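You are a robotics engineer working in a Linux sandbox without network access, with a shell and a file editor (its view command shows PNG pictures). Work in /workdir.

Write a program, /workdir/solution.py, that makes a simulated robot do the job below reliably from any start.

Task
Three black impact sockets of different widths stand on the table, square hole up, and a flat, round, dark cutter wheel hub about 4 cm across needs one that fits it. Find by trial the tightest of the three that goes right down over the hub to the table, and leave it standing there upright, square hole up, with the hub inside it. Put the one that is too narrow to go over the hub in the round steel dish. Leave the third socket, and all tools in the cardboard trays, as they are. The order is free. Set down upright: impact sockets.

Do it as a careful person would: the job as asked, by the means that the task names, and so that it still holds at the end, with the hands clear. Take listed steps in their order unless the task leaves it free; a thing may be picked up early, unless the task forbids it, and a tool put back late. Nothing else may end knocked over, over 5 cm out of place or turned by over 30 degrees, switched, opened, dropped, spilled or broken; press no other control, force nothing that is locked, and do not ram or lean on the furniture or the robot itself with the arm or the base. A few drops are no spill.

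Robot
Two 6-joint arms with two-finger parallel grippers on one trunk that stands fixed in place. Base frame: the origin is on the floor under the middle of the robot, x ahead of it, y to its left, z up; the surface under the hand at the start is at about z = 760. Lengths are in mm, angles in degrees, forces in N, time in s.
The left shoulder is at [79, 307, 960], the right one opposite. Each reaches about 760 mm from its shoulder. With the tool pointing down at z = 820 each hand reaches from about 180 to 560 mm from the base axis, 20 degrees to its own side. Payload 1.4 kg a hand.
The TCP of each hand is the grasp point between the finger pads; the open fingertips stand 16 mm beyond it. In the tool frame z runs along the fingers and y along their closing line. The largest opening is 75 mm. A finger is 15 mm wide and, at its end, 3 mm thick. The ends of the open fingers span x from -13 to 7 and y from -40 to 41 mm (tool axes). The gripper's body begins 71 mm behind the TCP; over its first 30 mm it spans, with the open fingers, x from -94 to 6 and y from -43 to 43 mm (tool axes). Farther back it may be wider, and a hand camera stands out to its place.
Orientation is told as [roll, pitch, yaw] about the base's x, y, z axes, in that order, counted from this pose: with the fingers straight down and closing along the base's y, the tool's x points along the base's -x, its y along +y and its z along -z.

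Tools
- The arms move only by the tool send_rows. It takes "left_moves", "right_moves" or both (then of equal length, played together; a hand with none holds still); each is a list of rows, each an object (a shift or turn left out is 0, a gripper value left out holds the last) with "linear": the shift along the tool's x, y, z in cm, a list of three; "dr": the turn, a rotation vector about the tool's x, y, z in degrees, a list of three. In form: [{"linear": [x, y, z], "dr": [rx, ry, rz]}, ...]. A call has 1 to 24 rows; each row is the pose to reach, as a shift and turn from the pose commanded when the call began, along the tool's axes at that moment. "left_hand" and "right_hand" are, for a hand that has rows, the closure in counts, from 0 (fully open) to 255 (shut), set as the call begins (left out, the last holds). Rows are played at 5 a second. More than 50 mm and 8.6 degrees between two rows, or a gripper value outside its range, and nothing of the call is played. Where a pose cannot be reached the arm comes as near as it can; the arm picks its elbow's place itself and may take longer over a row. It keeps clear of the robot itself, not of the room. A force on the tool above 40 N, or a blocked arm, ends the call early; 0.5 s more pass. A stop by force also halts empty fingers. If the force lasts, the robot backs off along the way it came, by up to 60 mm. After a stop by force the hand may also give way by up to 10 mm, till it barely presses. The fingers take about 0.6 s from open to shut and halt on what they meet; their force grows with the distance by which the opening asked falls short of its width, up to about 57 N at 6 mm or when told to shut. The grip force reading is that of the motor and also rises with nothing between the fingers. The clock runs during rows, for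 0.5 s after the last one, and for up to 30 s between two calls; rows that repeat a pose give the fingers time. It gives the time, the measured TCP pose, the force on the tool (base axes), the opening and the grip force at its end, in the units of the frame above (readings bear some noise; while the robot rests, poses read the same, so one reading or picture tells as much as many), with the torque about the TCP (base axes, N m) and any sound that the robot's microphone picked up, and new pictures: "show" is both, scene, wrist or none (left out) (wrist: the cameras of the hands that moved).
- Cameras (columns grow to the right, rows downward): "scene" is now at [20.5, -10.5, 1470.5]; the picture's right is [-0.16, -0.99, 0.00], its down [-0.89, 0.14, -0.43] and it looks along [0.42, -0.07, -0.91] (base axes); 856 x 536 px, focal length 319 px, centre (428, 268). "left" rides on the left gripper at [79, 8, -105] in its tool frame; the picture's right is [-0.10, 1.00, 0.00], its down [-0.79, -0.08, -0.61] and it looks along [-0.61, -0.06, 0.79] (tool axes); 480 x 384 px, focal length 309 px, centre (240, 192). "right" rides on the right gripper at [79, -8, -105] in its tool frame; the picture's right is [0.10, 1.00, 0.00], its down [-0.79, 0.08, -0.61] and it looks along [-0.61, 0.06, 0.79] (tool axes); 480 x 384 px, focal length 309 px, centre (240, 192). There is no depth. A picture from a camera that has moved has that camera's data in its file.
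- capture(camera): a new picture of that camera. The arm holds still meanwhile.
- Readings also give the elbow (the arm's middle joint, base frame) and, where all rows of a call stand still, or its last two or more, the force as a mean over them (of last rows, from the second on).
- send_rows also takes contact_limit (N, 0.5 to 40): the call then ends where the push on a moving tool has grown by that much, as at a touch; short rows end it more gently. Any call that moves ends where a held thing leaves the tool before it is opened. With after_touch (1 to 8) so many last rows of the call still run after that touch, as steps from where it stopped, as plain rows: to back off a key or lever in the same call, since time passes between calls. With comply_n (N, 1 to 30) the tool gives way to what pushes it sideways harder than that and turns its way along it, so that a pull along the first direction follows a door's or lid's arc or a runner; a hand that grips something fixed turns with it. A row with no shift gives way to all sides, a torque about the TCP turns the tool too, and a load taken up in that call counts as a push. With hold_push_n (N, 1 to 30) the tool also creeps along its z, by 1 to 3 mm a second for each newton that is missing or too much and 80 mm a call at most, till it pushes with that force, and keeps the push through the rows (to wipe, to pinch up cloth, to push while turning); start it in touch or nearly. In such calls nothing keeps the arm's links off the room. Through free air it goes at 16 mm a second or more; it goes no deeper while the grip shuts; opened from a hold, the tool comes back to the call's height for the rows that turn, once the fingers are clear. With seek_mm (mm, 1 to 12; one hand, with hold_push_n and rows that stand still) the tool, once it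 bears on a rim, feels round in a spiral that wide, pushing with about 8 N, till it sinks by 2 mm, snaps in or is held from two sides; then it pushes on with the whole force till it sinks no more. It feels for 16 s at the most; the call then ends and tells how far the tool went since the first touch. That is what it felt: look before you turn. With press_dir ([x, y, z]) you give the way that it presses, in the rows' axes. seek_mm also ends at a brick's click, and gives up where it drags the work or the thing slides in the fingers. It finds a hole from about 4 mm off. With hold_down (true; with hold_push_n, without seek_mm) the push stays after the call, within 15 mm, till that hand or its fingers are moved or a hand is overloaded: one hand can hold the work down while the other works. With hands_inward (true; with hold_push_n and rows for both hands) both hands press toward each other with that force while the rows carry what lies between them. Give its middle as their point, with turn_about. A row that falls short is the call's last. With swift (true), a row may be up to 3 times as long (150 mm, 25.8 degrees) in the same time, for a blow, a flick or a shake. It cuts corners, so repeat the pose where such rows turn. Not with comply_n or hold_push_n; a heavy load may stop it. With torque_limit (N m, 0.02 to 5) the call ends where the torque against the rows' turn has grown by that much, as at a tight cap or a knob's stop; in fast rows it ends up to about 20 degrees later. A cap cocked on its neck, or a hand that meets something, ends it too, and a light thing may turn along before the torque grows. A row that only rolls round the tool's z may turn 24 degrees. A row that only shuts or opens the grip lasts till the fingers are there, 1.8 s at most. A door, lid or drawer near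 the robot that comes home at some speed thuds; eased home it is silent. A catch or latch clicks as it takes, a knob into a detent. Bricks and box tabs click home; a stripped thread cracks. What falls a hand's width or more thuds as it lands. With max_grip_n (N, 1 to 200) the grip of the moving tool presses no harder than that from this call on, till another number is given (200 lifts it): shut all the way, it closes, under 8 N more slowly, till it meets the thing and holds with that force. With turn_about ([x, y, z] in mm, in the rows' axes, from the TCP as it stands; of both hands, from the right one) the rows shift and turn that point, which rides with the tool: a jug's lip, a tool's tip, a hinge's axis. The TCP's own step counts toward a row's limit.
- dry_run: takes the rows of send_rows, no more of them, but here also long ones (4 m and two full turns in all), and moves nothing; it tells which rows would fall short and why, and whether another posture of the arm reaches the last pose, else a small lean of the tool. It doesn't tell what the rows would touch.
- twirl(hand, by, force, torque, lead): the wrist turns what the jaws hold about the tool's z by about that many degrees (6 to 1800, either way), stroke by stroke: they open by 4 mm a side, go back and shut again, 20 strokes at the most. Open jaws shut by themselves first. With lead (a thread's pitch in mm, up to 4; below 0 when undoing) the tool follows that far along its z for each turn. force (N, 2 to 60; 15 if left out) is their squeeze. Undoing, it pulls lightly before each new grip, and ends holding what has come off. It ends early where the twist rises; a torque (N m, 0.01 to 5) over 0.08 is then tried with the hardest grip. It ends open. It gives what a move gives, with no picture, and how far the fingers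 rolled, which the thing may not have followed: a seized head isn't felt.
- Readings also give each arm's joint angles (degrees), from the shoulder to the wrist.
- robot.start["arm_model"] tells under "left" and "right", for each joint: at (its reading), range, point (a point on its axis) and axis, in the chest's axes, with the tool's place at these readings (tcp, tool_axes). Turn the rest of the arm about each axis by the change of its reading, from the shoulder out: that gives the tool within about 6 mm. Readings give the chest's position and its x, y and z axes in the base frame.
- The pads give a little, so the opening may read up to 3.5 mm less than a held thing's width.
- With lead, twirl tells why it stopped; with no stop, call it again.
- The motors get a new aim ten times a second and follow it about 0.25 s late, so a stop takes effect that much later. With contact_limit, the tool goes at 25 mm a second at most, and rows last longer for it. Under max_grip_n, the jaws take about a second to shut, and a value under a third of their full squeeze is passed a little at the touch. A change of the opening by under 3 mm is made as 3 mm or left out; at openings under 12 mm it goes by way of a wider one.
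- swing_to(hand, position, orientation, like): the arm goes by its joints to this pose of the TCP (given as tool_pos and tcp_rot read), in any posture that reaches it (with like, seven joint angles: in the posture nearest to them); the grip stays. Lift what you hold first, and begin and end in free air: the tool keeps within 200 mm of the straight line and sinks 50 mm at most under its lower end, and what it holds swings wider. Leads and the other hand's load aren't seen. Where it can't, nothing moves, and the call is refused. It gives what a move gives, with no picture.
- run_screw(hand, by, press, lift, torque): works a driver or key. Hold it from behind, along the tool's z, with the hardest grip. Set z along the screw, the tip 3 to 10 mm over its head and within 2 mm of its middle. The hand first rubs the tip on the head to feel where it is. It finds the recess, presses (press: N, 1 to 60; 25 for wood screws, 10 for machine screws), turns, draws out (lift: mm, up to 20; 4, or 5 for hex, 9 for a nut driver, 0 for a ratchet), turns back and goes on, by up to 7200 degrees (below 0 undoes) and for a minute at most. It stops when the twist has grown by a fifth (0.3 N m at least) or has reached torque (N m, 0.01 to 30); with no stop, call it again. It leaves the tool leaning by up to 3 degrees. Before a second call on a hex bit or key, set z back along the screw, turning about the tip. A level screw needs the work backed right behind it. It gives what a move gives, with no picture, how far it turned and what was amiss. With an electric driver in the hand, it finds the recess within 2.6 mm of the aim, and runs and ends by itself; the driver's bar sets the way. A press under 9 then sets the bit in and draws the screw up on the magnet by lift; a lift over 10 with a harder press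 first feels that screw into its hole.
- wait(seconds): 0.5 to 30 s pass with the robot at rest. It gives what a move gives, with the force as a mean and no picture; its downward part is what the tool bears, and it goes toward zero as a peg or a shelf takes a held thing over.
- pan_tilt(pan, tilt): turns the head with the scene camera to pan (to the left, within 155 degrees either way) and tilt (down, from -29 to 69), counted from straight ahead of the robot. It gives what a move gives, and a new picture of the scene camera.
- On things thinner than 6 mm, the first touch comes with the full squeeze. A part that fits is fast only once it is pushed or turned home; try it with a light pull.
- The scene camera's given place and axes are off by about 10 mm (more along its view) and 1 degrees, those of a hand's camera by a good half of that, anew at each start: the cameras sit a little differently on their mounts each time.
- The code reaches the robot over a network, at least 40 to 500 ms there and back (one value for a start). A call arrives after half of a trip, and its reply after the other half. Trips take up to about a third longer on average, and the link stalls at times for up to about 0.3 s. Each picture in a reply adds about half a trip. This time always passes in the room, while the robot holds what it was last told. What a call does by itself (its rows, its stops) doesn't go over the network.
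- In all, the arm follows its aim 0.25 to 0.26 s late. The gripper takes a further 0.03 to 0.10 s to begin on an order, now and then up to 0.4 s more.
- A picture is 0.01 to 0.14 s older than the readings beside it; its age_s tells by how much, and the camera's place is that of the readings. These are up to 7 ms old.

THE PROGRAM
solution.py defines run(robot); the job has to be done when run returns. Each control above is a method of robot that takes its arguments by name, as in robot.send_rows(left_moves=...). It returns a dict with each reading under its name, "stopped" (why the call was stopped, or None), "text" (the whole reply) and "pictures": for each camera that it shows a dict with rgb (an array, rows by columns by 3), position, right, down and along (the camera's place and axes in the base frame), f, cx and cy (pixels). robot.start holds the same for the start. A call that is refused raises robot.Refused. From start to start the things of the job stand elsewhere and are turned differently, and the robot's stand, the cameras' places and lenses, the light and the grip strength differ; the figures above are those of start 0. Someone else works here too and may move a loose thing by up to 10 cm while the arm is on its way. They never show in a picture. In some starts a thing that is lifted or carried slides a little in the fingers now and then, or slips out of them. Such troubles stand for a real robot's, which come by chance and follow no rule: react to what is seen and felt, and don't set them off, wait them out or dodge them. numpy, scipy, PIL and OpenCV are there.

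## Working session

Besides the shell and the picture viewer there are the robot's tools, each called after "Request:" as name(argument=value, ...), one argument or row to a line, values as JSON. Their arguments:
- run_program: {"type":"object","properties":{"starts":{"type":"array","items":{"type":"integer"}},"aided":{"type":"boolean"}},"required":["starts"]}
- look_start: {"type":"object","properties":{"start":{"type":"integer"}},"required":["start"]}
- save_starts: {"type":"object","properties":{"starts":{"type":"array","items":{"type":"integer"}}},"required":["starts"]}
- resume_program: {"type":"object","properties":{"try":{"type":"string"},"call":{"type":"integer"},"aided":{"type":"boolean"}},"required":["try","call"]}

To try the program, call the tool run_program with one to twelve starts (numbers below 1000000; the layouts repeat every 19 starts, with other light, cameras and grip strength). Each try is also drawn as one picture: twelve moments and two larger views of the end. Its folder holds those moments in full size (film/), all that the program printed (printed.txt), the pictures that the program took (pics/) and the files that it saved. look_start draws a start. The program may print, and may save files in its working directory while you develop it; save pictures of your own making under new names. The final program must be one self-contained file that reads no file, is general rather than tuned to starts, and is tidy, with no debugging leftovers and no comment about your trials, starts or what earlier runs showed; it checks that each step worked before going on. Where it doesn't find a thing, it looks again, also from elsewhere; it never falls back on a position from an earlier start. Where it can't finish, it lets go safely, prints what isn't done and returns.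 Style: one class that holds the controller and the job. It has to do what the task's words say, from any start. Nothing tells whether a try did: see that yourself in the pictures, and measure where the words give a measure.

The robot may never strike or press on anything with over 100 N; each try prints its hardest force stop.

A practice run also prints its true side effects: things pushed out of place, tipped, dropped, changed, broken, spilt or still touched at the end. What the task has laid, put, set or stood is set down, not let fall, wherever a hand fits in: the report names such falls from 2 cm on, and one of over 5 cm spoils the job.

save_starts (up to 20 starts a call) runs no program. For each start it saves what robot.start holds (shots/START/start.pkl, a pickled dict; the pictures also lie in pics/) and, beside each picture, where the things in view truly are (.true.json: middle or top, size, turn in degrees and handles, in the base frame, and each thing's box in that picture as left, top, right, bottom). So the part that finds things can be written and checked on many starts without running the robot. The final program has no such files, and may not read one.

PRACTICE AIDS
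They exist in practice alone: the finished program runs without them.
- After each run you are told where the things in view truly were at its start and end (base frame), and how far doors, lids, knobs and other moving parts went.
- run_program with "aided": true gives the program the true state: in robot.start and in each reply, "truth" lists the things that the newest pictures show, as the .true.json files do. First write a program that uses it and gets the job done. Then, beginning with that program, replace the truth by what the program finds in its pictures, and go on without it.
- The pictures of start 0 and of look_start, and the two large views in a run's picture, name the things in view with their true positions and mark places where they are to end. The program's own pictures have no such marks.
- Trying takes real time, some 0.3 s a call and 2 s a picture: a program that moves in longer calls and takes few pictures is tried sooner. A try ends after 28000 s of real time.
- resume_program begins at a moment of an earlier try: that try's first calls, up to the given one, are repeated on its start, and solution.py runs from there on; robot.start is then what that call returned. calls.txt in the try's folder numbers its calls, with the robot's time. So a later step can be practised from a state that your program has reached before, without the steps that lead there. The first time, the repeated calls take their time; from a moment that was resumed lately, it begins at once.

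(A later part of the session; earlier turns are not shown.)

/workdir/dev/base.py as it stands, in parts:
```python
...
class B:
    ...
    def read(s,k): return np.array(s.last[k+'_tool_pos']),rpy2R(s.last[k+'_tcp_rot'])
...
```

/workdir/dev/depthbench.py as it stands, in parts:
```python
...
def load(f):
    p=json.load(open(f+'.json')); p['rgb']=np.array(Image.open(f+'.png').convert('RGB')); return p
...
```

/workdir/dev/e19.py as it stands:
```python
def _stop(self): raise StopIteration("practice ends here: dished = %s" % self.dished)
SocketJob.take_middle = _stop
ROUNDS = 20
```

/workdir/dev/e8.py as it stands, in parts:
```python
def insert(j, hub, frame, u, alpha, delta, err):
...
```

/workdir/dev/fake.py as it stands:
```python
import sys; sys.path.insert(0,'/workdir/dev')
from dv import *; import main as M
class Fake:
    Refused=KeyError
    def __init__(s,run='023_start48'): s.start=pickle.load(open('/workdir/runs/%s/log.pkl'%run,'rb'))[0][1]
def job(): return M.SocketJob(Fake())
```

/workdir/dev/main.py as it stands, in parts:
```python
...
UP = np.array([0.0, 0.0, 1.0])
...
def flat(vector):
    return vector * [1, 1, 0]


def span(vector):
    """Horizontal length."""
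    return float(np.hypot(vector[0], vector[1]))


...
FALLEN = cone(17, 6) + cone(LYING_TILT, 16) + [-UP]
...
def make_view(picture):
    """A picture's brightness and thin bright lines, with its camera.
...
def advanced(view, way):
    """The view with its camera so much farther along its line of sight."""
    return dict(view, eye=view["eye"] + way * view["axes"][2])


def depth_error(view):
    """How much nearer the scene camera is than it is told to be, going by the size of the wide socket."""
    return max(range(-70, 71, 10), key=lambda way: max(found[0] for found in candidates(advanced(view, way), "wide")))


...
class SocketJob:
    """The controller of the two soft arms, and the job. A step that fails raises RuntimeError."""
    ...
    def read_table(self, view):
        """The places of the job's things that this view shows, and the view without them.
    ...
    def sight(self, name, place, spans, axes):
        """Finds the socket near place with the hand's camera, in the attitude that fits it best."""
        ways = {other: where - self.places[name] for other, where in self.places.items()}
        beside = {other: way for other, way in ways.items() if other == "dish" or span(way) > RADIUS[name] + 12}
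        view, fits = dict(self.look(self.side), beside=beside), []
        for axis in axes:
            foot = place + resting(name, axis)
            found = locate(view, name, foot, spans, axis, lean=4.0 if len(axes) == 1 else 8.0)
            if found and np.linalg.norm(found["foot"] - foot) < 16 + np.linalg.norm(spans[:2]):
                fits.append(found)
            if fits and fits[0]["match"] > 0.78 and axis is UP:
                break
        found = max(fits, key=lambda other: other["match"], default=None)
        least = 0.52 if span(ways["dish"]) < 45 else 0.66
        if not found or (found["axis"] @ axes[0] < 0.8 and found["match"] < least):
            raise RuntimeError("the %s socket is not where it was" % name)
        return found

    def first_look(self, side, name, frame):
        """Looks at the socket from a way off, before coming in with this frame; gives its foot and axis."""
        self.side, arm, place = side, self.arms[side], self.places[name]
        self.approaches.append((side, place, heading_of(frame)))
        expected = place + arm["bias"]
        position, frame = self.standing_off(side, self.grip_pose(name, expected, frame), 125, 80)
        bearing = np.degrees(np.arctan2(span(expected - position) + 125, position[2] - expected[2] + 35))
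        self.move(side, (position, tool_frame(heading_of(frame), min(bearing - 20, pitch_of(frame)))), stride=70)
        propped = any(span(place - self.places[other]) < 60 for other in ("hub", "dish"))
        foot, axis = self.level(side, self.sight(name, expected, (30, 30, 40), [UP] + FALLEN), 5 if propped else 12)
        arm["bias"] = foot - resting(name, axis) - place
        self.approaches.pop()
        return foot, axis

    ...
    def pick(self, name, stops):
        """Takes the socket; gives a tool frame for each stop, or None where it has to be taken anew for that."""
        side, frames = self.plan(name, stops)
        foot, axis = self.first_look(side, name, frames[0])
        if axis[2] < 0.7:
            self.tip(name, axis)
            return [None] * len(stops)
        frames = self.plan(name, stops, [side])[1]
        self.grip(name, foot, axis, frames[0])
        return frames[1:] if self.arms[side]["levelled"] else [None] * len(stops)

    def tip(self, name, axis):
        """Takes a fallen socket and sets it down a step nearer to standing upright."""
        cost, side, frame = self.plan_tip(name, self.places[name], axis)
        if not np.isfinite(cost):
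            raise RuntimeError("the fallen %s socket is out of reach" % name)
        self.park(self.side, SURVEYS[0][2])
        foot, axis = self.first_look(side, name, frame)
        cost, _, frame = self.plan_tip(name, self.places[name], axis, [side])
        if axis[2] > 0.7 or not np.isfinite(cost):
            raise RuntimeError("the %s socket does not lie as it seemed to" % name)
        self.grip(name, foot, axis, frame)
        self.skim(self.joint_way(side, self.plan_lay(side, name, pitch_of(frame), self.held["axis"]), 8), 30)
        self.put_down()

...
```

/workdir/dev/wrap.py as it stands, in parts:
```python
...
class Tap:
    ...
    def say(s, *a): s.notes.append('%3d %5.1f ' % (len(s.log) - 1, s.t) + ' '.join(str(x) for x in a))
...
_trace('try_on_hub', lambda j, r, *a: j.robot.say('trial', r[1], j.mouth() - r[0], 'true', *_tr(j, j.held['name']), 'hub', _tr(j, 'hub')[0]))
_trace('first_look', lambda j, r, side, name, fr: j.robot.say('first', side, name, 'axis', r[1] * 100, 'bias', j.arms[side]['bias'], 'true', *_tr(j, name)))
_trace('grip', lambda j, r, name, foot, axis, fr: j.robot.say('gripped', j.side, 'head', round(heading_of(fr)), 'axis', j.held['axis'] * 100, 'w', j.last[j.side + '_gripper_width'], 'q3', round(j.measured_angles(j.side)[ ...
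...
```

View /tmp/m.png

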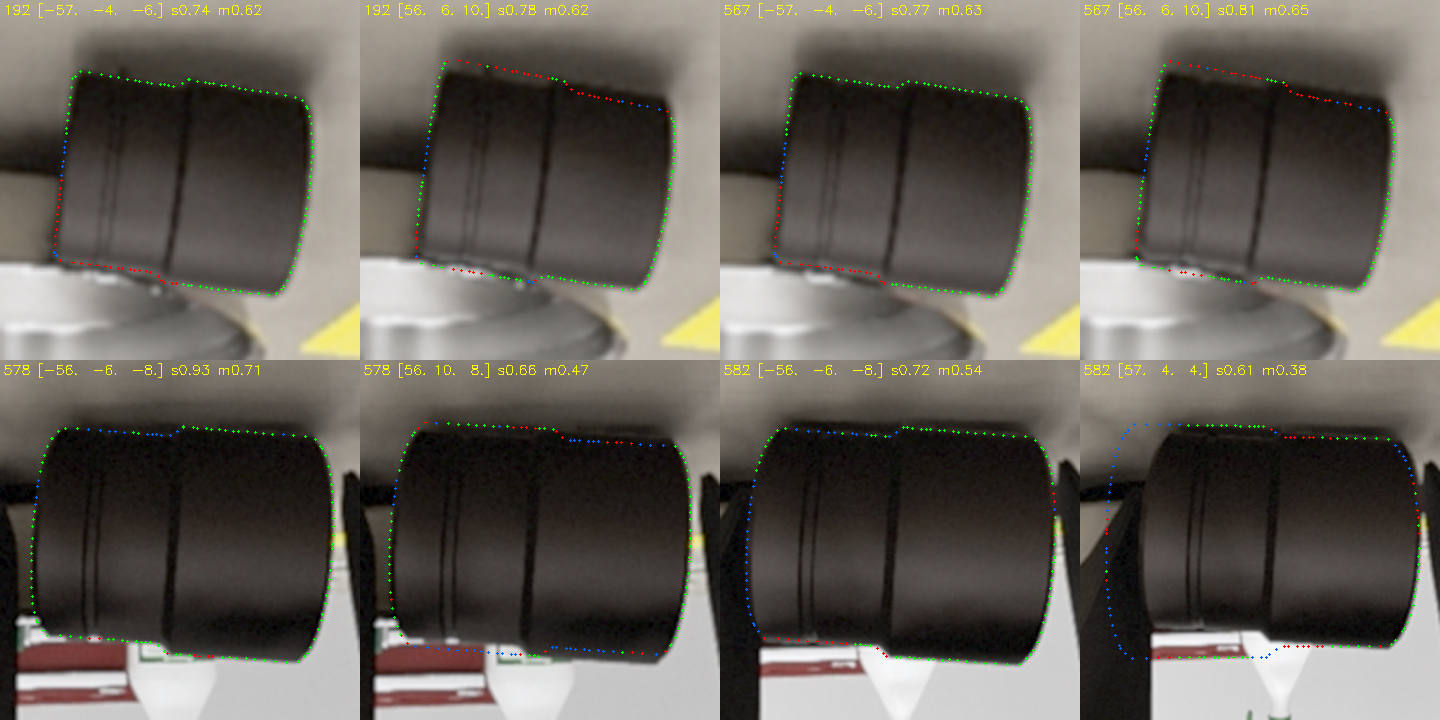

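```bash
cd /workdir && python3 - <<'E'
s=open('dev/main.py').read()
s=s.replace('''        """Finds the socket near place with the hand's camera, in the attitude that fits it best."""
''','''        """Finds the socket near place with the hand's camera; of the axes, the first is the one expected."""
''')
s=s.replace('''        found = max(fits, key=lambda other: other["match"], default=None)
        least''','''        found = max(fits, key=lambda other: other["match"] + 0.03 * flat(other["axis"]) @ axes[0], default=None)
        least''')
s=s.replace('''    def first_look(self, side, name, frame):
''','''    def first_look(self, side, name, frame, axes):
''')
s=s.replace('''(30, 30, 40), [UP] + FALLEN), 5 if propped''','''(30, 30, 40), axes), 5 if propped''')
s=s.replace('''self.first_look(side, name, frames[0])''','''self.first_look(side, name, frames[0], [UP] + FALLEN)''')
s=s.replace('''        foot, axis = self.first_look(side, name, frame)
''','''        foot, axis = self.first_look(side, name, frame, [axis, UP] + FALLEN)
''')
open('dev/main.py','w').write(s)
w=open('dev/wrap.py').read()
w=w.replace("lambda j, r, side, name, fr: j.robot.say('first'","lambda j, r, side, name, *a: j.robot.say('first'")
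open('dev/wrap.py','w').write(w)
E
awk 'length>120' dev/main.py; grep -n pan_tilt runs/062_start82/calls.txt | cut -c1-100 | head; (cat dev/main.py dev/wrap.py dev/e19.py; echo "ORIG='055_start82'; STATE={'too_narrow':True}") > solution.py
```

```text
12:12 11.2 s pan_tilt
35:35 39.3 s pan_tilt
102:102 99.8 s pan_tilt
106:106 114.8 s pan_tilt
181:181 196.4 s pan_tilt
262:262 286.3 s pan_tilt
309:309 339.1 s pan_tilt
360:360 394.4 s pan_tilt
414:414 451.7 s pan_tilt
468:468 509.2 s pan_tilt
```

Request:
resume_program(
  try="062_start82",
  call=262,
  aided=true,
)

```text
start 82: the program ran to its end; ended at 628 s after 314 calls; force stops 0; side effects: none; picture: runs/063_start82/film.png
truly, at the start (base frame, mm): large impact socket middle [590.0, 270.0, 788.0], turned -90.0 degrees; cutter wheel hub middle [550.0, 150.0, 767.0], turned -90.0 degrees; loose impact socket middle [610.0, 50.0, 788.0], turned -90.0 degrees; dish top [560.0, -100.0, 774.0], turned -90.0 degrees; giant impact socket middle [550.0, 420.0, 802.0], turned -90.0 degrees; steel parts dish middle [560.0, -100.0, 781.0], turned -90.0 degrees
truly, at the end (base frame, mm): large impact socket middle [590.0, 270.0, 788.0], turned -90.0 degrees; cutter wheel hub middle [550.0, 150.0, 767.0], turned -90.0 degrees; loose impact socket middle [565.0, -102.0, 802.0], turned -107.0 degrees; dish top [561.0, -99.0, 774.0], turned -91.0 degrees; giant impact socket middle [550.0, 420.0, 802.0], turned -90.0 degrees; vice jaw middle [425.0, -610.0, 830.0], slid to 0.0 (shut 0.0, open 80.0); vice screw bar middle [351.0, -610.0, 806.0], turned to 0.0 degrees (shut 0.0, open 200.0); steel flat bar middle [500.0, -420.0, 764.0], turned -90.0 degrees; oil sprayer trigger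 middle [673.0, -630.0, 985.0], turned to -0.0 degrees (shut 0.0, open 20.0)
truly, parts that move: vice jaw slides from 0 (shut) to 80 (open) mm: 0 at the start, 0 to 0 on the way, 0 at the end; vice screw bar turns from 0 (shut) to 200 (open) degrees: 0 at the start, 0 to 0 on the way, 0 at the end; oil sprayer trigger turns from 0 (shut) to 20 (open) degrees: -0 at the start, -0 to -0 on the way, -0 at the end
Starting over: the narrow socket is not where it was
practice ends here: dished = True
```

```bash
cd /workdir; cut -c1-170 runs/063_start82/notes.txt | grep -v -e locate -e inhand | head -30; (cat dev/main.py dev/wrap.py dev/e18.py; echo "MODE='tight'") > solution.py
```

```text
  4 300.5 survey {'dish': [nan, nan, nan], 'wide': [20.0, 14.0, 0.0], 'middle': [20.0, 11.0, 0.0], 'narrow': [27.0, 5.0, 2.0], 'hub': [21.0, 9.0, 0.0]}
  4 300.5 plan right pitch 44 [-11, 21]
 13 311.2 first right narrow axis [-24.9 -96.7  -5.2] bias [-21.4  -2.9   7.9] true [ 598.0 -106.0  771.0] 95
 27 328.5 first right narrow axis [ -1.7 -98.9 -14.8] bias [-15.7  -1.7   3.4] true [ 598.0 -106.0  771.0] 95
 36 343.4 EXC /pick/tip/grip RuntimeError('the narrow socket is not where it was')
 53 358.2 survey {'dish': [27.0, 8.0, 0.0], 'wide': [20.0, 14.0, 0.0], 'middle': [20.0, 11.0, 0.0], 'narrow': [25.0, 4.0, 2.0], 'hub': [21.0, 9.0, 0.0]}
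 53 358.2 plan right pitch 32 [-11, 22]
 61 368.5 first right narrow axis [ -6.2 -99.7  -5.2] bias [-17.5  -7.3   8.8] true [ 598.0 -106.0  771.0] 95
 75 388.0 first right narrow axis [ -2.8 -99.8  -5.2] bias [-15.1  -8.8   8.1] true [ 598.0 -106.0  771.0] 95
109 423.4 gripped right head -11 axis [   0.0 -100.0    0.0] w 56.0 q3 53
131 444.9 put down [456.7  73.5 822.0] [ 47.0  59.0  53.2  52.4 115.6  67.3]
131 444.9 picked eye [-0.4  1.0 14.1] bend [ 3.9 -0.3 -3.3] bias [-19.5  -1.4   5.8] w 74.9 q3 53
146 458.1 survey {'dish': [27.0, 6.0, 0.0], 'wide': [20.0, 14.0, 0.0], 'middle': [20.0, 11.0, 0.0], 'narrow': [21.0, 9.0, 3.0], 'hub': [21.0, 9.0, 0.0]}
146 458.1 plan right pitch 44 [40, 21]
155 475.8 first right narrow axis [-32.0 -94.6  -5.2] bias [-18.2  -2.0  14.7] true [471.0  56.0 757.0] 94
175 498.5 first right narrow axis [-29.7 -95.3  -5.2] bias [-10.6  -7.4   5.4] true [471.0  56.0 757.0] 94
191 513.8 gripped right head 70 axis [ 77.1  -0.0 -63.7] w 48.2 q3 90
217 536.6 put down [454.6  44.3 832.0] [ 57.5  64.7  57.2  57.4 134.3 -92.2]
217 536.6 picked eye [-0.4  1.0 14.1] bend [ 5.0  2.8 -4.0] bias [-26.1  -0.6  10.0] w 75.0 q3 57
238 554.8 survey {'dish': [27.0, 6.0, 0.0], 'wide': [20.0, 14.0, 0.0], 'middle': [20.0, 11.0, 0.0], 'narrow': [23.0, 7.0, 0.0], 'hub': [21.0, 9.0, 0.0]}
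238 554.8 plan left pitch 48 [-31, -37]
246 565.5 first left narrow axis [  0.0   0.0 100.0] bias [-21.8 -19.2  -1.2] true [496.0  18.0 760.0] 0
246 565.5 plan left pitch 48 [-31, -37]
264 582.1 gripped left head -31 axis [-75.2   0.5 -65.9] w 47.8 q3 106
264 582.1 picked eye [ 4.5 -1.3  3.4] bend [ 2.3  0.8 -2.0] bias [-17.0 -10.0   1.7] w 47.8 q3 106
299 611.5 stood True aim [ 568.6 -105.4  775.2] true {'middle': ([590.0, 270.0, 760.0], 0), 'narrow': ([565.0, -102.0, 774.0], 0)}
314 627.7 survey {'dish': [27.0, 6.0, 0.0], 'wide': [20.0, 14.0, 0.0], 'middle': [20.0, 11.0, 0.0], 'narrow': [27.0, 5.0, -0.0], 'hub': [21.0, 9.0, 0.0]}
```

Request:
run_program(
  starts=[85,86,87,88,89,90],
  aided=true,
)

```text
start 85: the program ran to its end; ended at 232 s after 200 calls; force stops 0; side effects: none; picture: runs/064_start85/film.png
truly, at the start (base frame, mm): large impact socket middle [490.0, 270.0, 788.0], turned -90.0 degrees; cutter wheel hub middle [450.0, 150.0, 767.0], turned -90.0 degrees; loose impact socket middle [510.0, 50.0, 788.0], turned -90.0 degrees; dish top [460.0, -100.0, 774.0], turned -90.0 degrees; giant impact socket middle [450.0, 420.0, 802.0], turned -90.0 degrees; steel parts dish middle [460.0, -100.0, 781.0], turned -90.0 degrees; coin middle [580.0, -40.0, 761.0], turned -90.0 degrees; steel flat bar middle [400.0, -420.0, 764.0], turned -90.0 degrees; lot ticket middle [630.0, -130.0, 760.0], turned -90.0 degrees; steel bench block middle [620.0, 450.0, 771.0], turned -90.0 degrees
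truly, at the end (base frame, mm): large impact socket middle [490.0, 270.0, 788.0], turned -90.0 degrees; cutter wheel hub middle [462.0, 145.0, 767.0], turned -90.0 degrees; loose impact socket middle [461.0, -106.0, 802.0], turned -118.0 degrees; dish top [460.0, -100.0, 774.0], turned -90.0 degrees; giant impact socket middle [450.0, 420.0, 802.0], turned -90.0 degrees; vice jaw middle [326.0, -610.0, 830.0], slid to 0.0 (shut 0.0, open 80.0); steel flat bar middle [400.0, -420.0, 764.0], turned -90.0 degrees; vice screw bar middle [251.0, -610.0, 806.0], turned to 0.0 degrees (shut 0.0, open 200.0); oil sprayer trigger middle [573.0, -630.0, 985.0], turned to -0.0 degrees (shut 0.0, open 20.0); oil sprayer middle [610.0, -630.0, 895.0], turned 0.0 degrees; steel bench block middle [620.0, 450.0, 771.0], turned -90.0 degrees; oily rag middle [619.0, -383.0, 761.0], its own corners [[501.0, -263.0, 761.0], [500.0, -501.0, 761.0], [734.0, -506.0, 761.0], [740.0, -266.0, 761.0]], 100% lying open
truly, parts that move: vice jaw slides from 0 (shut) to 80 (open) mm: 0 at the start, 0 to 0 on the way, 0 at the end; vice screw bar turns from 0 (shut) to 200 (open) degrees: 0 at the start, 0 to 0 on the way, 0 at the end; oil sprayer trigger turns from 0 (shut) to 20 (open) degrees: -0 at the start, -0 to -0 on the way, -0 at the end
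practice ends here: dished = True

start 86: the program ran to its end; ended at 179 s after 149 calls; force stops 0; side effects: socket tipped; socket on the floor; socket was dropped, not set down; picture: runs/064_start86/film.png
truly, at the start (base frame, mm): large impact socket middle [540.0, 70.0, 788.0], turned -90.0 degrees; cutter wheel hub middle [500.0, -50.0, 767.0], turned -90.0 degrees; loose impact socket middle [560.0, -150.0, 788.0], turned -90.0 degrees; dish top [510.0, -300.0, 774.0], turned -90.0 degrees; giant impact socket middle [500.0, 220.0, 802.0], turned -90.0 degrees; steel parts dish middle [510.0, -300.0, 781.0], turned -90.0 degrees; coin middle [630.0, -240.0, 761.0], turned -90.0 degrees; lot ticket middle [680.0, -330.0, 760.0], turned -90.0 degrees; steel flat bar middle [450.0, -620.0, 764.0], turned -90.0 degrees
truly, at the end (base frame, mm): large impact socket middle [540.0, 70.0, 788.0], turned -90.0 degrees; cutter wheel hub middle [500.0, -50.0, 767.0], turned -90.0 degrees; dish top [511.0, -302.0, 774.0], turned -90.0 degrees; giant impact socket middle [500.0, 220.0, 802.0], turned -90.0 degrees; steel parts dish middle [511.0, -302.0, 781.0], turned -90.0 degrees; coin middle [630.0, -240.0, 761.0], turned -90.0 degrees; lot ticket middle [680.0, -330.0, 760.0], turned -90.0 degrees; microfibre cloth middle [762.0, -82.0, 763.0], its own corners [[648.0, 36.0, 763.0], [643.0, -189.0, 763.0], [869.0, -195.0, 763.0], [874.0, 29.0, 764.0]], 100% lying open; rubber stamp middle [860.0, -280.0, 799.0], turned -90.0 degrees; wire brush middle [750.0, 120.0, 780.0], turned 0.0 degrees
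truly, parts that move: vice jaw slides from 0 (shut) to 80 (open) mm: 0 at the start, 0 to 0 on the way, 0 at the end; vice screw bar turns from 0 (shut) to 200 (open) degrees: 0 at the start, 0 to 0 on the way, 0 at the end; pliers handle turns from 0 (shut) to 32 (open) degrees: 1.2 at the start, 1.2 to 1.2 on the way, 1.2 at the end; cash box key turns from 0 (shut) to 90 (open) degrees: 0 at the start, 0 to 0 on the way, 0 at the end
setup: the narrow socket does not stand upright
Traceback (most recent call last):
  File "solution.py", line 538, in fingers
    self.take(side, self.robot.send_rows(**{side + "_moves": rows, side + "_hand": closure}))
    ~~~~~~~~~^^^^^^^^^^^^^^^^^^^^^^^^^^^^^^^^^^^^^^^^^^^^^^^^^^^^^^^^^^^^^^^^^^^^^^^^^^^^^^^^
  File "solution.py", line 513, in take
    self.check_grip()
    ~~~~~~~~~~~~~~~^^
  File "solution.py", line 528, in check_grip
    raise RuntimeError("the socket left the fingers")
RuntimeError: the socket left the fingers

start 87: the program ran to its end; ended at 78 s after 70 calls; force stops 0; side effects: socket tipped; socket was dropped, not set down; loose impact socket was let fall 9 cm into its place; picture: runs/064_start87/film.png
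truly, at the start (base frame, mm): large impact socket middle [540.0, 70.0, 788.0], turned -90.0 degrees; cutter wheel hub middle [500.0, -50.0, 767.0], turned -90.0 degrees; loose impact socket middle [560.0, -150.0, 788.0], turned -90.0 degrees; dish top [510.0, -300.0, 774.0], turned -90.0 degrees; giant impact socket middle [500.0, 220.0, 802.0], turned -90.0 degrees; steel parts dish middle [510.0, -300.0, 781.0], turned -90.0 degrees; coin middle [630.0, -240.0, 761.0], turned -90.0 degrees; lot ticket middle [680.0, -330.0, 760.0], turned -90.0 degrees; steel flat bar middle [450.0, -620.0, 764.0], turned -90.0 degrees
truly, at the end (base frame, mm): large impact socket middle [540.0, 70.0, 788.0], turned -90.0 degrees; cutter wheel hub middle [500.0, -50.0, 767.0], turned -90.0 degrees; loose impact socket middle [494.0, -326.0, 799.0], turned 86.0 degrees; dish top [495.0, -292.0, 774.0], turned -106.0 degrees; giant impact socket middle [500.0, 220.0, 802.0], turned -90.0 degrees; steel parts dish middle [495.0, -292.0, 781.0], turned -106.0 degrees; coin middle [630.0, -240.0, 761.0], turned -90.0 degrees; lot ticket middle [680.0, -330.0, 760.0], turned -90.0 degrees; microfibre cloth middle [762.0, -82.0, 763.0], its own corners [[648.0, 36.0, 763.0], [643.0, -189.0, 763.0], [869.0, -195.0, 763.0], [874.0, 29.0, 764.0]], 100% lying open; rubber stamp middle [860.0, -280.0, 799.0], turned -90.0 degrees; ink pad middle [870.0, -410.0, 768.0], turned -90.0 degrees; oily rag middle [669.0, -583.0, 761.0], its own corners [[551.0, -463.0, 761.0], [550.0, -701.0, 761.0], [783.0, -706.0, 761.0], [790.0, -466.0, 761.0]], 100% lying open
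truly, parts that move: vice jaw slides from 0 (shut) to 80 (open) mm: 0 at the start, 0 to 0 on the way, 0 at the end; vice screw bar turns from 0 (shut) to 200 (open) degrees: 0 at the start, 0 to 0 on the way, 0 at the end; pliers handle turns from 0 (shut) to 32 (open) degrees: 1.2 at the start, 1.2 to 1.2 on the way, 1.2 at the end; cash box key turns from 0 (shut) to 90 (open) degrees: 0 at the start, 0 to 0 on the way, 0 at the end
Traceback (most recent call last):
  File "solution.py", line 538, in fingers
    self.take(side, self.robot.send_rows(**{side + "_moves": rows, side + "_hand": closure}))
    ~~~~~~~~~^^^^^^^^^^^^^^^^^^^^^^^^^^^^^^^^^^^^^^^^^^^^^^^^^^^^^^^^^^^^^^^^^^^^^^^^^^^^^^^^
  File "solution.py", line 513, in take
    self.check_grip()
    ~~~~~~~~~~~~~~~^^
  File "solution.py", line 528, in check_grip
    raise RuntimeError("the socket left the fingers")
RuntimeError: the socket left the fingers

start 88: the program ran to its end; ended at 266 s after 196 calls; force stops 0; side effects: none; picture: runs/064_start88/film.png
truly, at the start (base frame, mm): large impact socket middle [540.0, 120.0, 788.0], turned -90.0 degrees; cutter wheel hub middle [500.0, 0.0, 767.0], turned -90.0 degrees; loose impact socket middle [560.0, -100.0, 788.0], turned -90.0 degrees; giant impact socket middle [500.0, 270.0, 802.0], turned -90.0 degrees; steel parts dish middle [510.0, -250.0, 781.0], turned -90.0 degrees; coin middle [630.0, -190.0, 761.0], turned -90.0 degrees
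truly, at the end (base frame, mm): large impact socket middle [540.0, 120.0, 788.0], turned -90.0 degrees; cutter wheel hub middle [513.0, 8.0, 767.0], turned -92.0 degrees; loose impact socket middle [475.0, -244.0, 802.0], turned -73.0 degrees; giant impact socket middle [500.0, 270.0, 802.0], turned -90.0 degrees; steel flat bar middle [450.0, -570.0, 764.0], turned -90.0 degrees; steel parts dish middle [510.0, -250.0, 781.0], turned -90.0 degrees; vice jaw middle [375.0, -760.0, 830.0], slid to 0.0 (shut 0.0, open 80.0); vice screw bar middle [301.0, -760.0, 806.0], turned to 0.0 degrees (shut 0.0, open 200.0); oil sprayer trigger middle [623.0, -780.0, 985.0], turned to -0.0 degrees (shut 0.0, open 20.0); oily rag middle [669.0, -533.0, 761.0], its own corners [[551.0, -413.0, 761.0], [550.0, -651.0, 761.0], [783.0, -656.0, 761.0], [790.0, -416.0, 761.0]], 100% lying open
truly, parts that move: vice jaw slides from 0 (shut) to 80 (open) mm: 0 at the start, 0 to 0 on the way, 0 at the end; vice screw bar turns from 0 (shut) to 200 (open) degrees: 0 at the start, 0 to 0 on the way, 0 at the end; oil sprayer trigger turns from 0 (shut) to 20 (open) degrees: -0 at the start, -0 to -0 on the way, -0 at the end; pliers handle turns from 0 (shut) to 32 (open) degrees: 0.8 at the start, 0.8 to 1.2 on the way, 1.2 at the end
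practice ends here: dished = True

start 89: the program ran to its end; ended at 252 s after 211 calls; force stops 0; side effects: none; picture: runs/064_start89/film.png
truly, at the start (base frame, mm): large impact socket middle [540.0, 220.0, 788.0], turned -90.0 degrees; cutter wheel hub middle [500.0, 100.0, 767.0], turned -90.0 degrees; loose impact socket middle [560.0, 0.0, 788.0], turned -90.0 degrees; dish top [510.0, -150.0, 774.0], turned -90.0 degrees; giant impact socket middle [500.0, 370.0, 802.0], turned -90.0 degrees; steel parts dish middle [510.0, -150.0, 781.0], turned -90.0 degrees; coin middle [630.0, -90.0, 761.0], turned -90.0 degrees; lot ticket middle [680.0, -180.0, 760.0], turned -90.0 degrees; steel flat bar middle [450.0, -470.0, 764.0], turned -90.0 degrees
truly, at the end (base frame, mm): large impact socket middle [540.0, 220.0, 788.0], turned -90.0 degrees; cutter wheel hub middle [515.0, 93.0, 767.0], turned -89.0 degrees; loose impact socket middle [504.0, -146.0, 802.0], turned -92.0 degrees; dish top [510.0, -150.0, 774.0], turned -90.0 degrees; giant impact socket middle [500.0, 370.0, 802.0], turned -90.0 degrees; steel flat bar middle [450.0, -470.0, 764.0], turned -90.0 degrees; vice jaw middle [375.0, -660.0, 830.0], slid to 0.0 (shut 0.0, open 80.0); vice screw bar middle [301.0, -660.0, 806.0], turned to 0.0 degrees (shut 0.0, open 200.0); oil sprayer trigger middle [623.0, -680.0, 985.0], turned to -0.0 degrees (shut 0.0, open 20.0); steel parts dish middle [510.0, -150.0, 781.0], turned -90.0 degrees; steel bench block middle [670.0, 400.0, 771.0], turned -90.0 degrees; oily rag middle [669.0, -433.0, 761.0], its own corners [[551.0, -313.0, 761.0], [550.0, -551.0, 761.0], [783.0, -556.0, 761.0], [790.0, -316.0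, 761.0]], 100% lying open; oil sprayer middle [660.0, -680.0, 895.0], turned 0.0 degrees
truly, parts that move: vice jaw slides from 0 (shut) to 80 (open) mm: 0 at the start, 0 to 0 on the way, 0 at the end; vice screw bar turns from 0 (shut) to 200 (open) degrees: 0 at the start, 0 to 0 on the way, 0 at the end; oil sprayer trigger turns from 0 (shut) to 20 (open) degrees: -0 at the start, -0 to -0 on the way, -0 at the end
setup: the narrow socket is not where it was
practice ends here: dished = True

start 90: the simulator could not run this start; take another
```

```bash
cd /workdir && cp dev/main_v12.py solution.py && ls runs | tail -7; for r in 064_start85 064_start86 064_start87 064_start88 064_start89; do echo "== $r"; cut -c1-190 runs/$r/notes.txt | grep -v -e locate -e inhand -e 'hub rel' | head -24; done
```

```text
063_start82
064_start85
064_start86
064_start87
064_start88
064_start89
064_start90
== 064_start85
 13  14.2 survey {'dish': [-27.0, 11.0, 0.0], 'wide': [-15.0, 14.0, 0.0], 'middle': [-20.0, 10.0, 0.0], 'narrow': [-24.0, 9.0, 0.0], 'hub': [-22.0, 10.0, 0.0]}
 13  14.2 plan left pitch 38 [-29, -96]
 21  37.0 first left narrow axis [  0.0   0.0 100.0] bias [ 27.7 -14.5   2.2] true [510.0  50.0 760.0] 0
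 21  37.0 plan left pitch 38 [-29, -96]
 42  59.5 gripped left head -29 axis [-62.2  -0.7 -78.3] w 47.5 q3 97
 42  59.5 picked eye [0.0 0.2 3.2] bend [-1.8  1.7  1.4] bias [ 24.6 -15.5   5.0] w 47.5 q3 97
 68  86.2 stood True aim [465.3   5.0 765.0] true {'middle': ([490.0, 270.0, 760.0], 0), 'narrow': ([468.0, 12.0, 760.0], 0)}
 86 108.9 SETUP (array([468.0,  12.0, 760.0]), 0) (array([ 460.0, -100.0,  760.0]), 0) 112.28535078094559
 87 110.6 survey {'dish': [-27.0, 11.0, 0.0], 'wide': [-15.0, 14.0, 0.0], 'middle': [-21.0, 10.0, 0.0], 'narrow': [-25.0, 10.0, 0.0], 'hub': [-22.0, 10.0, 0.0]}
 87 110.6 plan left pitch 38 [-96, -21, -46]
100 128.1 first left narrow axis [ -0.0   0.0 100.0] bias [ 25.8 -19.3   0.4] true [468.0  12.0 760.0] 0
100 128.1 plan left pitch 38 [-86, -21, -46]
118 147.9 gripped left head -86 axis [-61.4   0.6 -78.9] w 47.8 q3 85
118 147.9 picked eye [0.0 0.2 3.2] bend [-0.1  0.6  0.1] bias [ 22.5 -17.3   4.0] w 47.8 q3 85
151 178.5 trial False [ 9.5 -3.9 13.8] true [458.0 146.0 775.0] 3 hub [462.0 145.0 760.0]
189 216.1 stood True aim [ 460.3 -111.1  777.5] true {'middle': ([490.0, 270.0, 760.0], 0), 'narrow': ([461.0, -106.0, 774.0], 0)}
200 232.0 survey {'dish': [-26.0, 10.0, 0.0], 'wide': [-15.0, 15.0, 0.0], 'middle': [-21.0, 10.0, 0.0], 'narrow': [-25.0, 10.0, -0.0], 'hub': [-23.0, 10.0, 0.0]}
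== 064_start86
 13  12.9 survey {'dish': [0.0, -16.0, 0.0], 'wide': [6.0, -5.0, 0.0], 'middle': [1.0, -10.0, 0.0], 'narrow': [0.0, -14.0, 0.0], 'hub': [0.0, -12.0, 0.0]}
 13  12.9 plan right pitch 38 [15, 71]
 20  36.4 first right narrow axis [  0.0  -0.0 100.0] bias [ 6.8 12.5  1.0] true [ 560.0 -150.0  760.0] 0
 20  36.4 plan right pitch 38 [15, 71]
 38  56.0 gripped right head 15 axis [-64.9   0.9 -76.1] w 47.9 q3 96
 38  56.0 picked eye [-1.6  2.7  4.9] bend [-0.5  3.0  0.4] bias [ 1.2 21.5  5.0] w 47.9 q3 96
 61  79.4 EXC /stand RuntimeError('the narrow socket does not stand upright')
 79 101.7 survey {'dish': [-2.0, -15.0, 0.0], 'wide': [6.0, -5.0, 0.0], 'middle': [1.0, -10.0, 0.0], 'narrow': [2.0, -15.0, 0.0], 'hub': [0.0, -12.0, 0.0]}
 79 101.7 plan right pitch 32 [71, -47]
 90 116.8 first right narrow axis [ -0.0  -0.0 100.0] bias [ 1.4 20.8 -0.1] true [ 535.0 -194.0  760.0] 0
 90 116.8 plan right pitch 32 [71, -47]
109 138.1 gripped right head 71 axis [-60.3  -0.0 -79.8] w 48.3 q3 81
109 138.1 picked eye [-1.5  2.7  5.6] bend [-1.4 -2.8  0.9] bias [-3.6 19.8 -3.9] w 48.3 q3 81
143 171.2 stood False aim [ 499.1 -181.6  756.1] true {'middle': ([540.0, 70.0, 760.0], 0), 'narrow': ([496.0, -185.0, 763.0], 6)}
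149 179.2 EXC /park RuntimeError('the socket left the fingers')
== 064_start87
 11   9.7 survey {'dish': [2.0, -37.0, 0.0], 'wide': [13.0, -16.0, 0.0], 'middle': [8.0, -23.0, 0.0], 'narrow': [6.0, -30.0, 0.0], 'hub': [6.0, -25.0, 0.0]}
 11   9.7 plan right pitch 38 [13, 56]
 18  32.7 first right narrow axis [  0.0   0.0 100.0] bias [  0.3  31.2 -13.2] true [ 560.0 -150.0  760.0] 0
 18  32.7 plan right pitch 38 [13, 56]
 36  49.0 gripped right head 13 axis [-65.5  -1.4 -75.5] w 47.9 q3 90
 36  49.0 picked eye [-7.3 -4.1  0.4] bend [-1.0 -1.9  0.8] bias [ 0.6 27.9 -8.3] w 47.9 q3 90
 64  70.8 stood False aim [ 571.3 -222.9  751.7] true {'middle': ([540.0, 70.0, 760.0], 0), 'narrow': ([574.0, -220.0, 797.0], 5)}
 70  77.9 EXC /park RuntimeError('the socket left the fingers')
== 064_start88
 12  14.7 survey {'dish': [-17.0, 5.0, 0.0], 'wide': [-15.0, 7.0, 0.0], 'middle': [-18.0, 5.0, 0.0], 'narrow': [-18.0, 5.0, 0.0], 'hub': [-18.0, 5.0, 0.0]}
 12  14.7 plan left pitch 44 [-39, -67]
 22  42.5 first left narrow axis [  0.0   0.0 100.0] bias [21.6 -6.0 -7.1] true [ 560.0 -100.0  760.0] 0
 22  42.5 plan left pitch 44 [-39, -67]
 40  66.5 gripped left head -39 axis [-70.3  -0.5 -71.1] w 47.6 q3 46
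 40  66.5 picked eye [-1.2  1.6 -1.5] bend [-1.2 -0.6  1.0] bias [23.0 -4.7 -0.2] w 47.6 q3 46
 70 101.6 stood True aim [ 486.9 -136.2  759.8] true {'middle': ([540.0, 120.0, 760.0], 0), 'narrow': ([483.0, -133.0, 760.0], 0)}
 87 126.5 SETUP (array([ 483.0, -133.0,  760.0]), 0) (array([ 510.0, -250.0,  760.0]), 0) 120.07497657713701
 88 128.6 survey {'dish': [-17.0, 5.0, 0.0], 'wide': [-15.0, 7.0, 0.0], 'middle': [-18.0, 5.0, 0.0], 'narrow': [-17.0, 5.0, 0.0], 'hub': [-18.0, 5.0, 0.0]}
 88 128.6 plan right pitch 44 [-37, 36, 7]
 97 144.3 first right narrow axis [ -0.0   0.0 100.0] bias [ 22.1 -21.5  -7.5] true [ 483.0 -133.0  760.0] 0
 97 144.3 plan right pitch 44 [-37, 36, 7]
116 169.7 gripped right head -37 axis [-71.0   0.0 -70.4] w 47.9 q3 98
116 169.7 picked eye [ 0.1  0.5 -5.0] bend [-1.2  0.3  0.9] bias [ 25.0 -11.9  -5.3] w 47.9 q3 98
148 206.0 trial False [11.3  7.6 15.7] true [506.0   7.0 775.0] 8 hub [513.0   8.0 760.0]
187 253.3 stood True aim [ 486.8 -242.5  768.2] true {'middle': ([540.0, 120.0, 760.0], 0), 'narrow': ([475.0, -244.0, 774.0], 0)}
196 265.7 survey {'dish': [-17.0, 5.0, 0.0], 'wide': [-15.0, 7.0, 0.0], 'middle': [-18.0, 5.0, 0.0], 'narrow': [-12.0, 3.0, -0.0], 'hub': [-18.0, 5.0, 0.0]}
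== 064_start89
 11  11.5 survey {'dish': [-14.0, 10.0, 0.0], 'wide': [1.0, 15.0, 0.0], 'middle': [-6.0, 10.0, 0.0], 'narrow': [-10.0, 9.0, 0.0], 'hub': [-8.0, 10.0, 0.0]}
 11  11.5 plan left pitch 44 [-31, -85]
 19  34.4 first left narrow axis [  0.0  -0.0 100.0] bias [ 15.2 -10.2  -8.0] true [560.0   0.0 760.0] 0
 19  34.4 plan left pitch 48 [-31, -75]
 23  39.1 EXC /pick/grip RuntimeError('the narrow socket is not where it was')
 32  49.3 survey {'dish': [-13.0, 10.0, 0.0], 'wide': [1.0, 15.0, 0.0], 'middle': [-5.0, 10.0, 0.0], 'narrow': [-10.0, 10.0, 0.0], 'hub': [-8.0, 10.0, 0.0]}
 32  49.3 plan left pitch 44 [-31, -51]
 40  61.5 first left narrow axis [ -0.0   0.0 100.0] bias [ 10.8  -9.3 -10.6] true [508.0  29.0 760.0] 0
 40  61.5 plan left pitch 44 [-31, -51]
 58  80.9 gripped left head -31 axis [-69.2   0.2 -72.2] w 48.6 q3 98
 58  80.9 picked eye [-1.0 -4.1  7.1] bend [-1.2 -2.8  0.9] bias [13.5 -6.3 -6.8] w 48.6 q3 98
 88 108.8 stood True aim [458.8 -44.8 753.2] true {'middle': ([540.0, 220.0, 760.0], 0), 'narrow': ([458.0, -48.0, 760.0], 0)}
105 130.5 SETUP (array([458.0, -48.0, 760.0]), 0) (array([ 510.0, -150.0,  760.0]), 0) 114.49017425089369
106 132.0 survey {'dish': [-15.0, 10.0, 0.0], 'wide': [1.0, 15.0, 0.0], 'middle': [-5.0, 10.0, 0.0], 'narrow': [-10.0, 10.0, 0.0], 'hub': [-8.0, 10.0, 0.0]}
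106 132.0 plan left pitch 44 [-61, -24, -45]
116 146.8 first left narrow axis [  0.0  -0.0 100.0] bias [ 12.6 -14.0  -5.1] true [458.0 -48.0 760.0] 0
116 146.8 plan left pitch 48 [-61, -24, -45]
134 173.3 gripped left head -61 axis [-73.9  -0.4 -67.4] w 47.9 q3 98
134 173.3 picked eye [-1.0 -4.1  7.1] bend [-2.2 -2.2  1.7] bias [12.0 -8.3 -5.0] w 47.9 q3 98
160 196.6 trial False [11.6 -4.0 15.1] true [510.0  98.0 774.0] 3 hub [515.0  93.0 760.0]
198 234.2 stood True aim [ 509.4 -141.1  768.5] true {'middle': ([540.0, 220.0, 760.0], 0), 'narrow': ([504.0, -146.0, 774.0], 0)}
211 251.8 survey {'dish': [-15.0, 10.0, 0.0], 'wide': [1.0, 15.0, 0.0], 'middle': [-5.0, 10.0, 0.0], 'narrow': [-11.0, 8.0, -0.0], 'hub': [-8.0, 10.0, 0.0]}
```

```bash
cd /workdir && ls -la --time-style=full-iso runs/064_start90 runs/064_start90/* | head -20; ls -la --time-style=full-iso runs/064_start89 | head -8; tail -5 runs/064_start90/calls.txt runs/064_start90/printed.txt 2>&1; echo; echo "open-ended loops:"; grep -n "while" dev/main.py dev/main_v12.py dev/e18.py dev/wrap.py; echo "park callers:"; grep -n "self.park(" dev/main.py dev/e18.py; ps aux --sort=-%cpu | head -5 | cut -c1-160
```

```text
-rw-r--r-- 1 agent agent    45 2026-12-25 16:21:10.628465157 +0000 runs/064_start90/printed.txt
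-rw-r--r-- 1 agent agent 67805 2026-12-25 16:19:46.600084790 +0000 runs/064_start90/solution.py

runs/064_start90:
total 88
drwxr-xr-x   4 agent agent  4096 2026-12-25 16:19:47.036461632 +0000 .
drwxr-xr-x 186 agent agent  4096 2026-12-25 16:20:22.704463136 +0000 ..
drwxr-xr-x   2 agent agent  4096 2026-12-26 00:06:27.005642624 +0000 .link
drwxr-xr-x   2 agent agent  4096 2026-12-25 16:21:23.404396220 +0000 pics
-rw-r--r--   1 agent agent    45 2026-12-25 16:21:10.628465157 +0000 printed.txt
-rw-r--r--   1 agent agent 67805 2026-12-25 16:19:46.600084790 +0000 solution.py

runs/064_start90/pics:
total 3032
drwxr-xr-x 2 agent agent   4096 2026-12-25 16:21:23.404396220 +0000 .
drwxr-xr-x 4 agent agent   4096 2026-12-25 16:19:47.036461632 +0000 ..
-rw-r--r-- 1 agent agent    197 1970-01-01 00:00:00.000000000 +0000 000_left.json
-rw-r--r-- 1 agent agent 232568 1970-01-01 00:00:00.000000000 +0000 000_left.png
-rw-r--r-- 1 agent agent    196 1970-01-01 00:00:00.000000000 +0000 000_right.json
-rw-r--r-- 1 agent agent 249301 1970-01-01 00:00:00.000000000 +0000 000_right.png
total 25932
drwxr-xr-x   4 agent agent     4096 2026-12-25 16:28:08.576482786 +0000 .
drwxr-xr-x 186 agent agent     4096 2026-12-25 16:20:22.704463136 +0000 ..
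-rw-r--r--   1 agent agent     4105 1970-01-01 00:00:00.000000000 +0000 calls.txt
drwxr-xr-x   2 agent agent     4096 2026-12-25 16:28:08.440482780 +0000 film
-rw-r--r--   1 agent agent  1759047 1970-01-01 00:00:00.000000000 +0000 film.png
-rw-r--r--   1 agent agent 24686313 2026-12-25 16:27:46.384481850 +0000 log.pkl
-rw-r--r--   1 agent agent     7689 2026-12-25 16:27:46.389928462 +0000 notes.txt
tail: option used in invalid context -- 5

open-ended loops:
dev/main.py:251:    while len(found) < count and merits.max() > -np.inf:
dev/main_v12.py:246:    while len(found) < count and merits.max() > -np.inf:
dev/e18.py:9:            while True:
park callers:
dev/main.py:615:                self.park(side, out)
dev/main.py:882:        self.park(self.side, SURVEYS[0][2])
dev/e18.py:24:    for side in SIDES: self.park(side, 440)
USER       PID %CPU %MEM    VSZ   RSS TTY      STAT START   TIME COMMAND
root         1  0.3  0.3  66364 14240 ?        S<Ll Dec25   3:49 /process_api --firecracker-init --addr 0.0.0.0:2024 --max-ws-buffer-size 32768 --block-local-co
root     12750  0.1  0.0      0     0 ?        I    00:06   0:00 [kdamond.0]
root        15  0.0  0.0      0     0 ?        I    Dec25   0:07 [rcu_preempt]
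```

```bash
cd /workdir && cat dev/planbench.py | head -14; OMP_NUM_THREADS=1 python3 - <<'E'
import sys; sys.path.insert(0,'/workdir/dev')
import glob,json
for f in sorted(glob.glob('shots/*')):
    s=int(f.split('/')[-1])
    if s%19==90%19: print(f)
E
```

```text
# offline: the plan for a socket that has been moved by up to 100 mm
import sys; sys.path.insert(0,'/workdir/dev')
from fake import *; import time, json
from multiprocessing import Pool
def layout(s):
    T=json.load(open(glob.glob('/workdir/shots/%d/pics/*scene*.true.json'%s)[0])); T=T if isinstance(T,list) else T.get('things',T); P={}
    for o in T:
        for k,n in (('loose impact','narrow'),('large impact','middle'),('cutter wheel','hub'),('steel parts','dish'),('giant','wide')):
            if o['name'].startswith(k): c=o.get('centre') or o.get('middle'); P[n]=np.array([c[0],c[1],760.])
    return P
def one(seed):
    g=np.random.default_rng(seed); s=seed%19; j=job(); j.places=P=layout(s); name='narrow' if seed%4 else 'middle'
    while True:
        a=g.uniform(0,6.283); d=g.uniform(40,100)*np.array([np.cos(a),np.sin(a),0]); p=P[name]+d
shots/14
shots/318
```

```bash
cd /workdir && cat runs/064_start90/printed.txt; ls runs/064_start90/pics; OMP_NUM_THREADS=1 python3 - <<'E'
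import sys,glob,json; sys.path.insert(0,'/workdir/dev')
import numpy as np
for f in sorted(glob.glob('runs/064_start90/pics/*scene*.true.json')):
    T=json.load(open(f)); T=T if isinstance(T,list) else T.get('things',T)
    P={o['name'].split()[0]:np.array(o.get('centre') or o.get('middle') or [0,0,0]) for o in T}
    if 'loose' in P and 'steel' in P: print(f,[ (o['name'],o.get('centre') or o.get('middle')) for o in T if o['name'].startswith(('loose','steel parts'))])
import main as M
from PIL import Image
fs=sorted(glob.glob('runs/064_start90/pics/*scene.png')); print(fs)
j=M.SocketJob.__new__(M.SocketJob); j.places={}
for f in fs[1:]:
    d=json.load(open(f[:-4]+'.json')); d['rgb']=np.array(Image.open(f).convert('RGB'))
    try:
        v=M.make_view(d)
    except KeyError as e:
        print(d.keys()); break
    P,_=j.read_table(M.advanced(v,M.depth_error(v))); j.places=P
    print(f,{k:v.round().tolist() for k,v in P.items()},'narrow-dish',M.span(P['narrow']-P['dish']))
E
```

```text
setup: the narrow socket is not where it was
000_left.json
000_left.png
000_right.json
000_right.png
000_scene.json
000_scene.png
015_scene.json
015_scene.png
025_right.json
025_right.png
028_right.json
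028_right.png
039_scene.json
039_scene.png
['runs/064_start90/pics/000_scene.png', 'runs/064_start90/pics/015_scene.png', 'runs/064_start90/pics/039_scene.png']
runs/064_start90/pics/015_scene.png {'dish': [531.0, -233.0, 760.0], 'wide': [518.0, 290.0, 760.0], 'middle': [556.0, 137.0, 760.0], 'narrow': [579.0, -84.0, 760.0], 'hub': [517.0, 16.0, 760.0]} narrow-dish 156.54072952429985
runs/064_start90/pics/039_scene.png {'dish': [529.0, -234.0, 760.0], 'wide': [518.0, 290.0, 760.0], 'middle': [556.0, 137.0, 760.0], 'narrow': [589.0, -3.0, 760.0], 'hub': [517.0, 16.0, 760.0]} narrow-dish 238.66503723838562
```

```bash
cd /workdir && cp dev/main.py dev/main_v13.py && cp dev/main_v13.py solution.py && python3 -m py_compile solution.py && awk 'length>120' solution.py; grep -nE "open\(|pickle|truth|import |/workdir" solution.py; diff dev/main_v12.py solution.py | grep -c '^[<>]'
```

```text
6:import cv2
7:import numpy as np
8:from scipy.spatial.transform import Rotation as Rot
56
```

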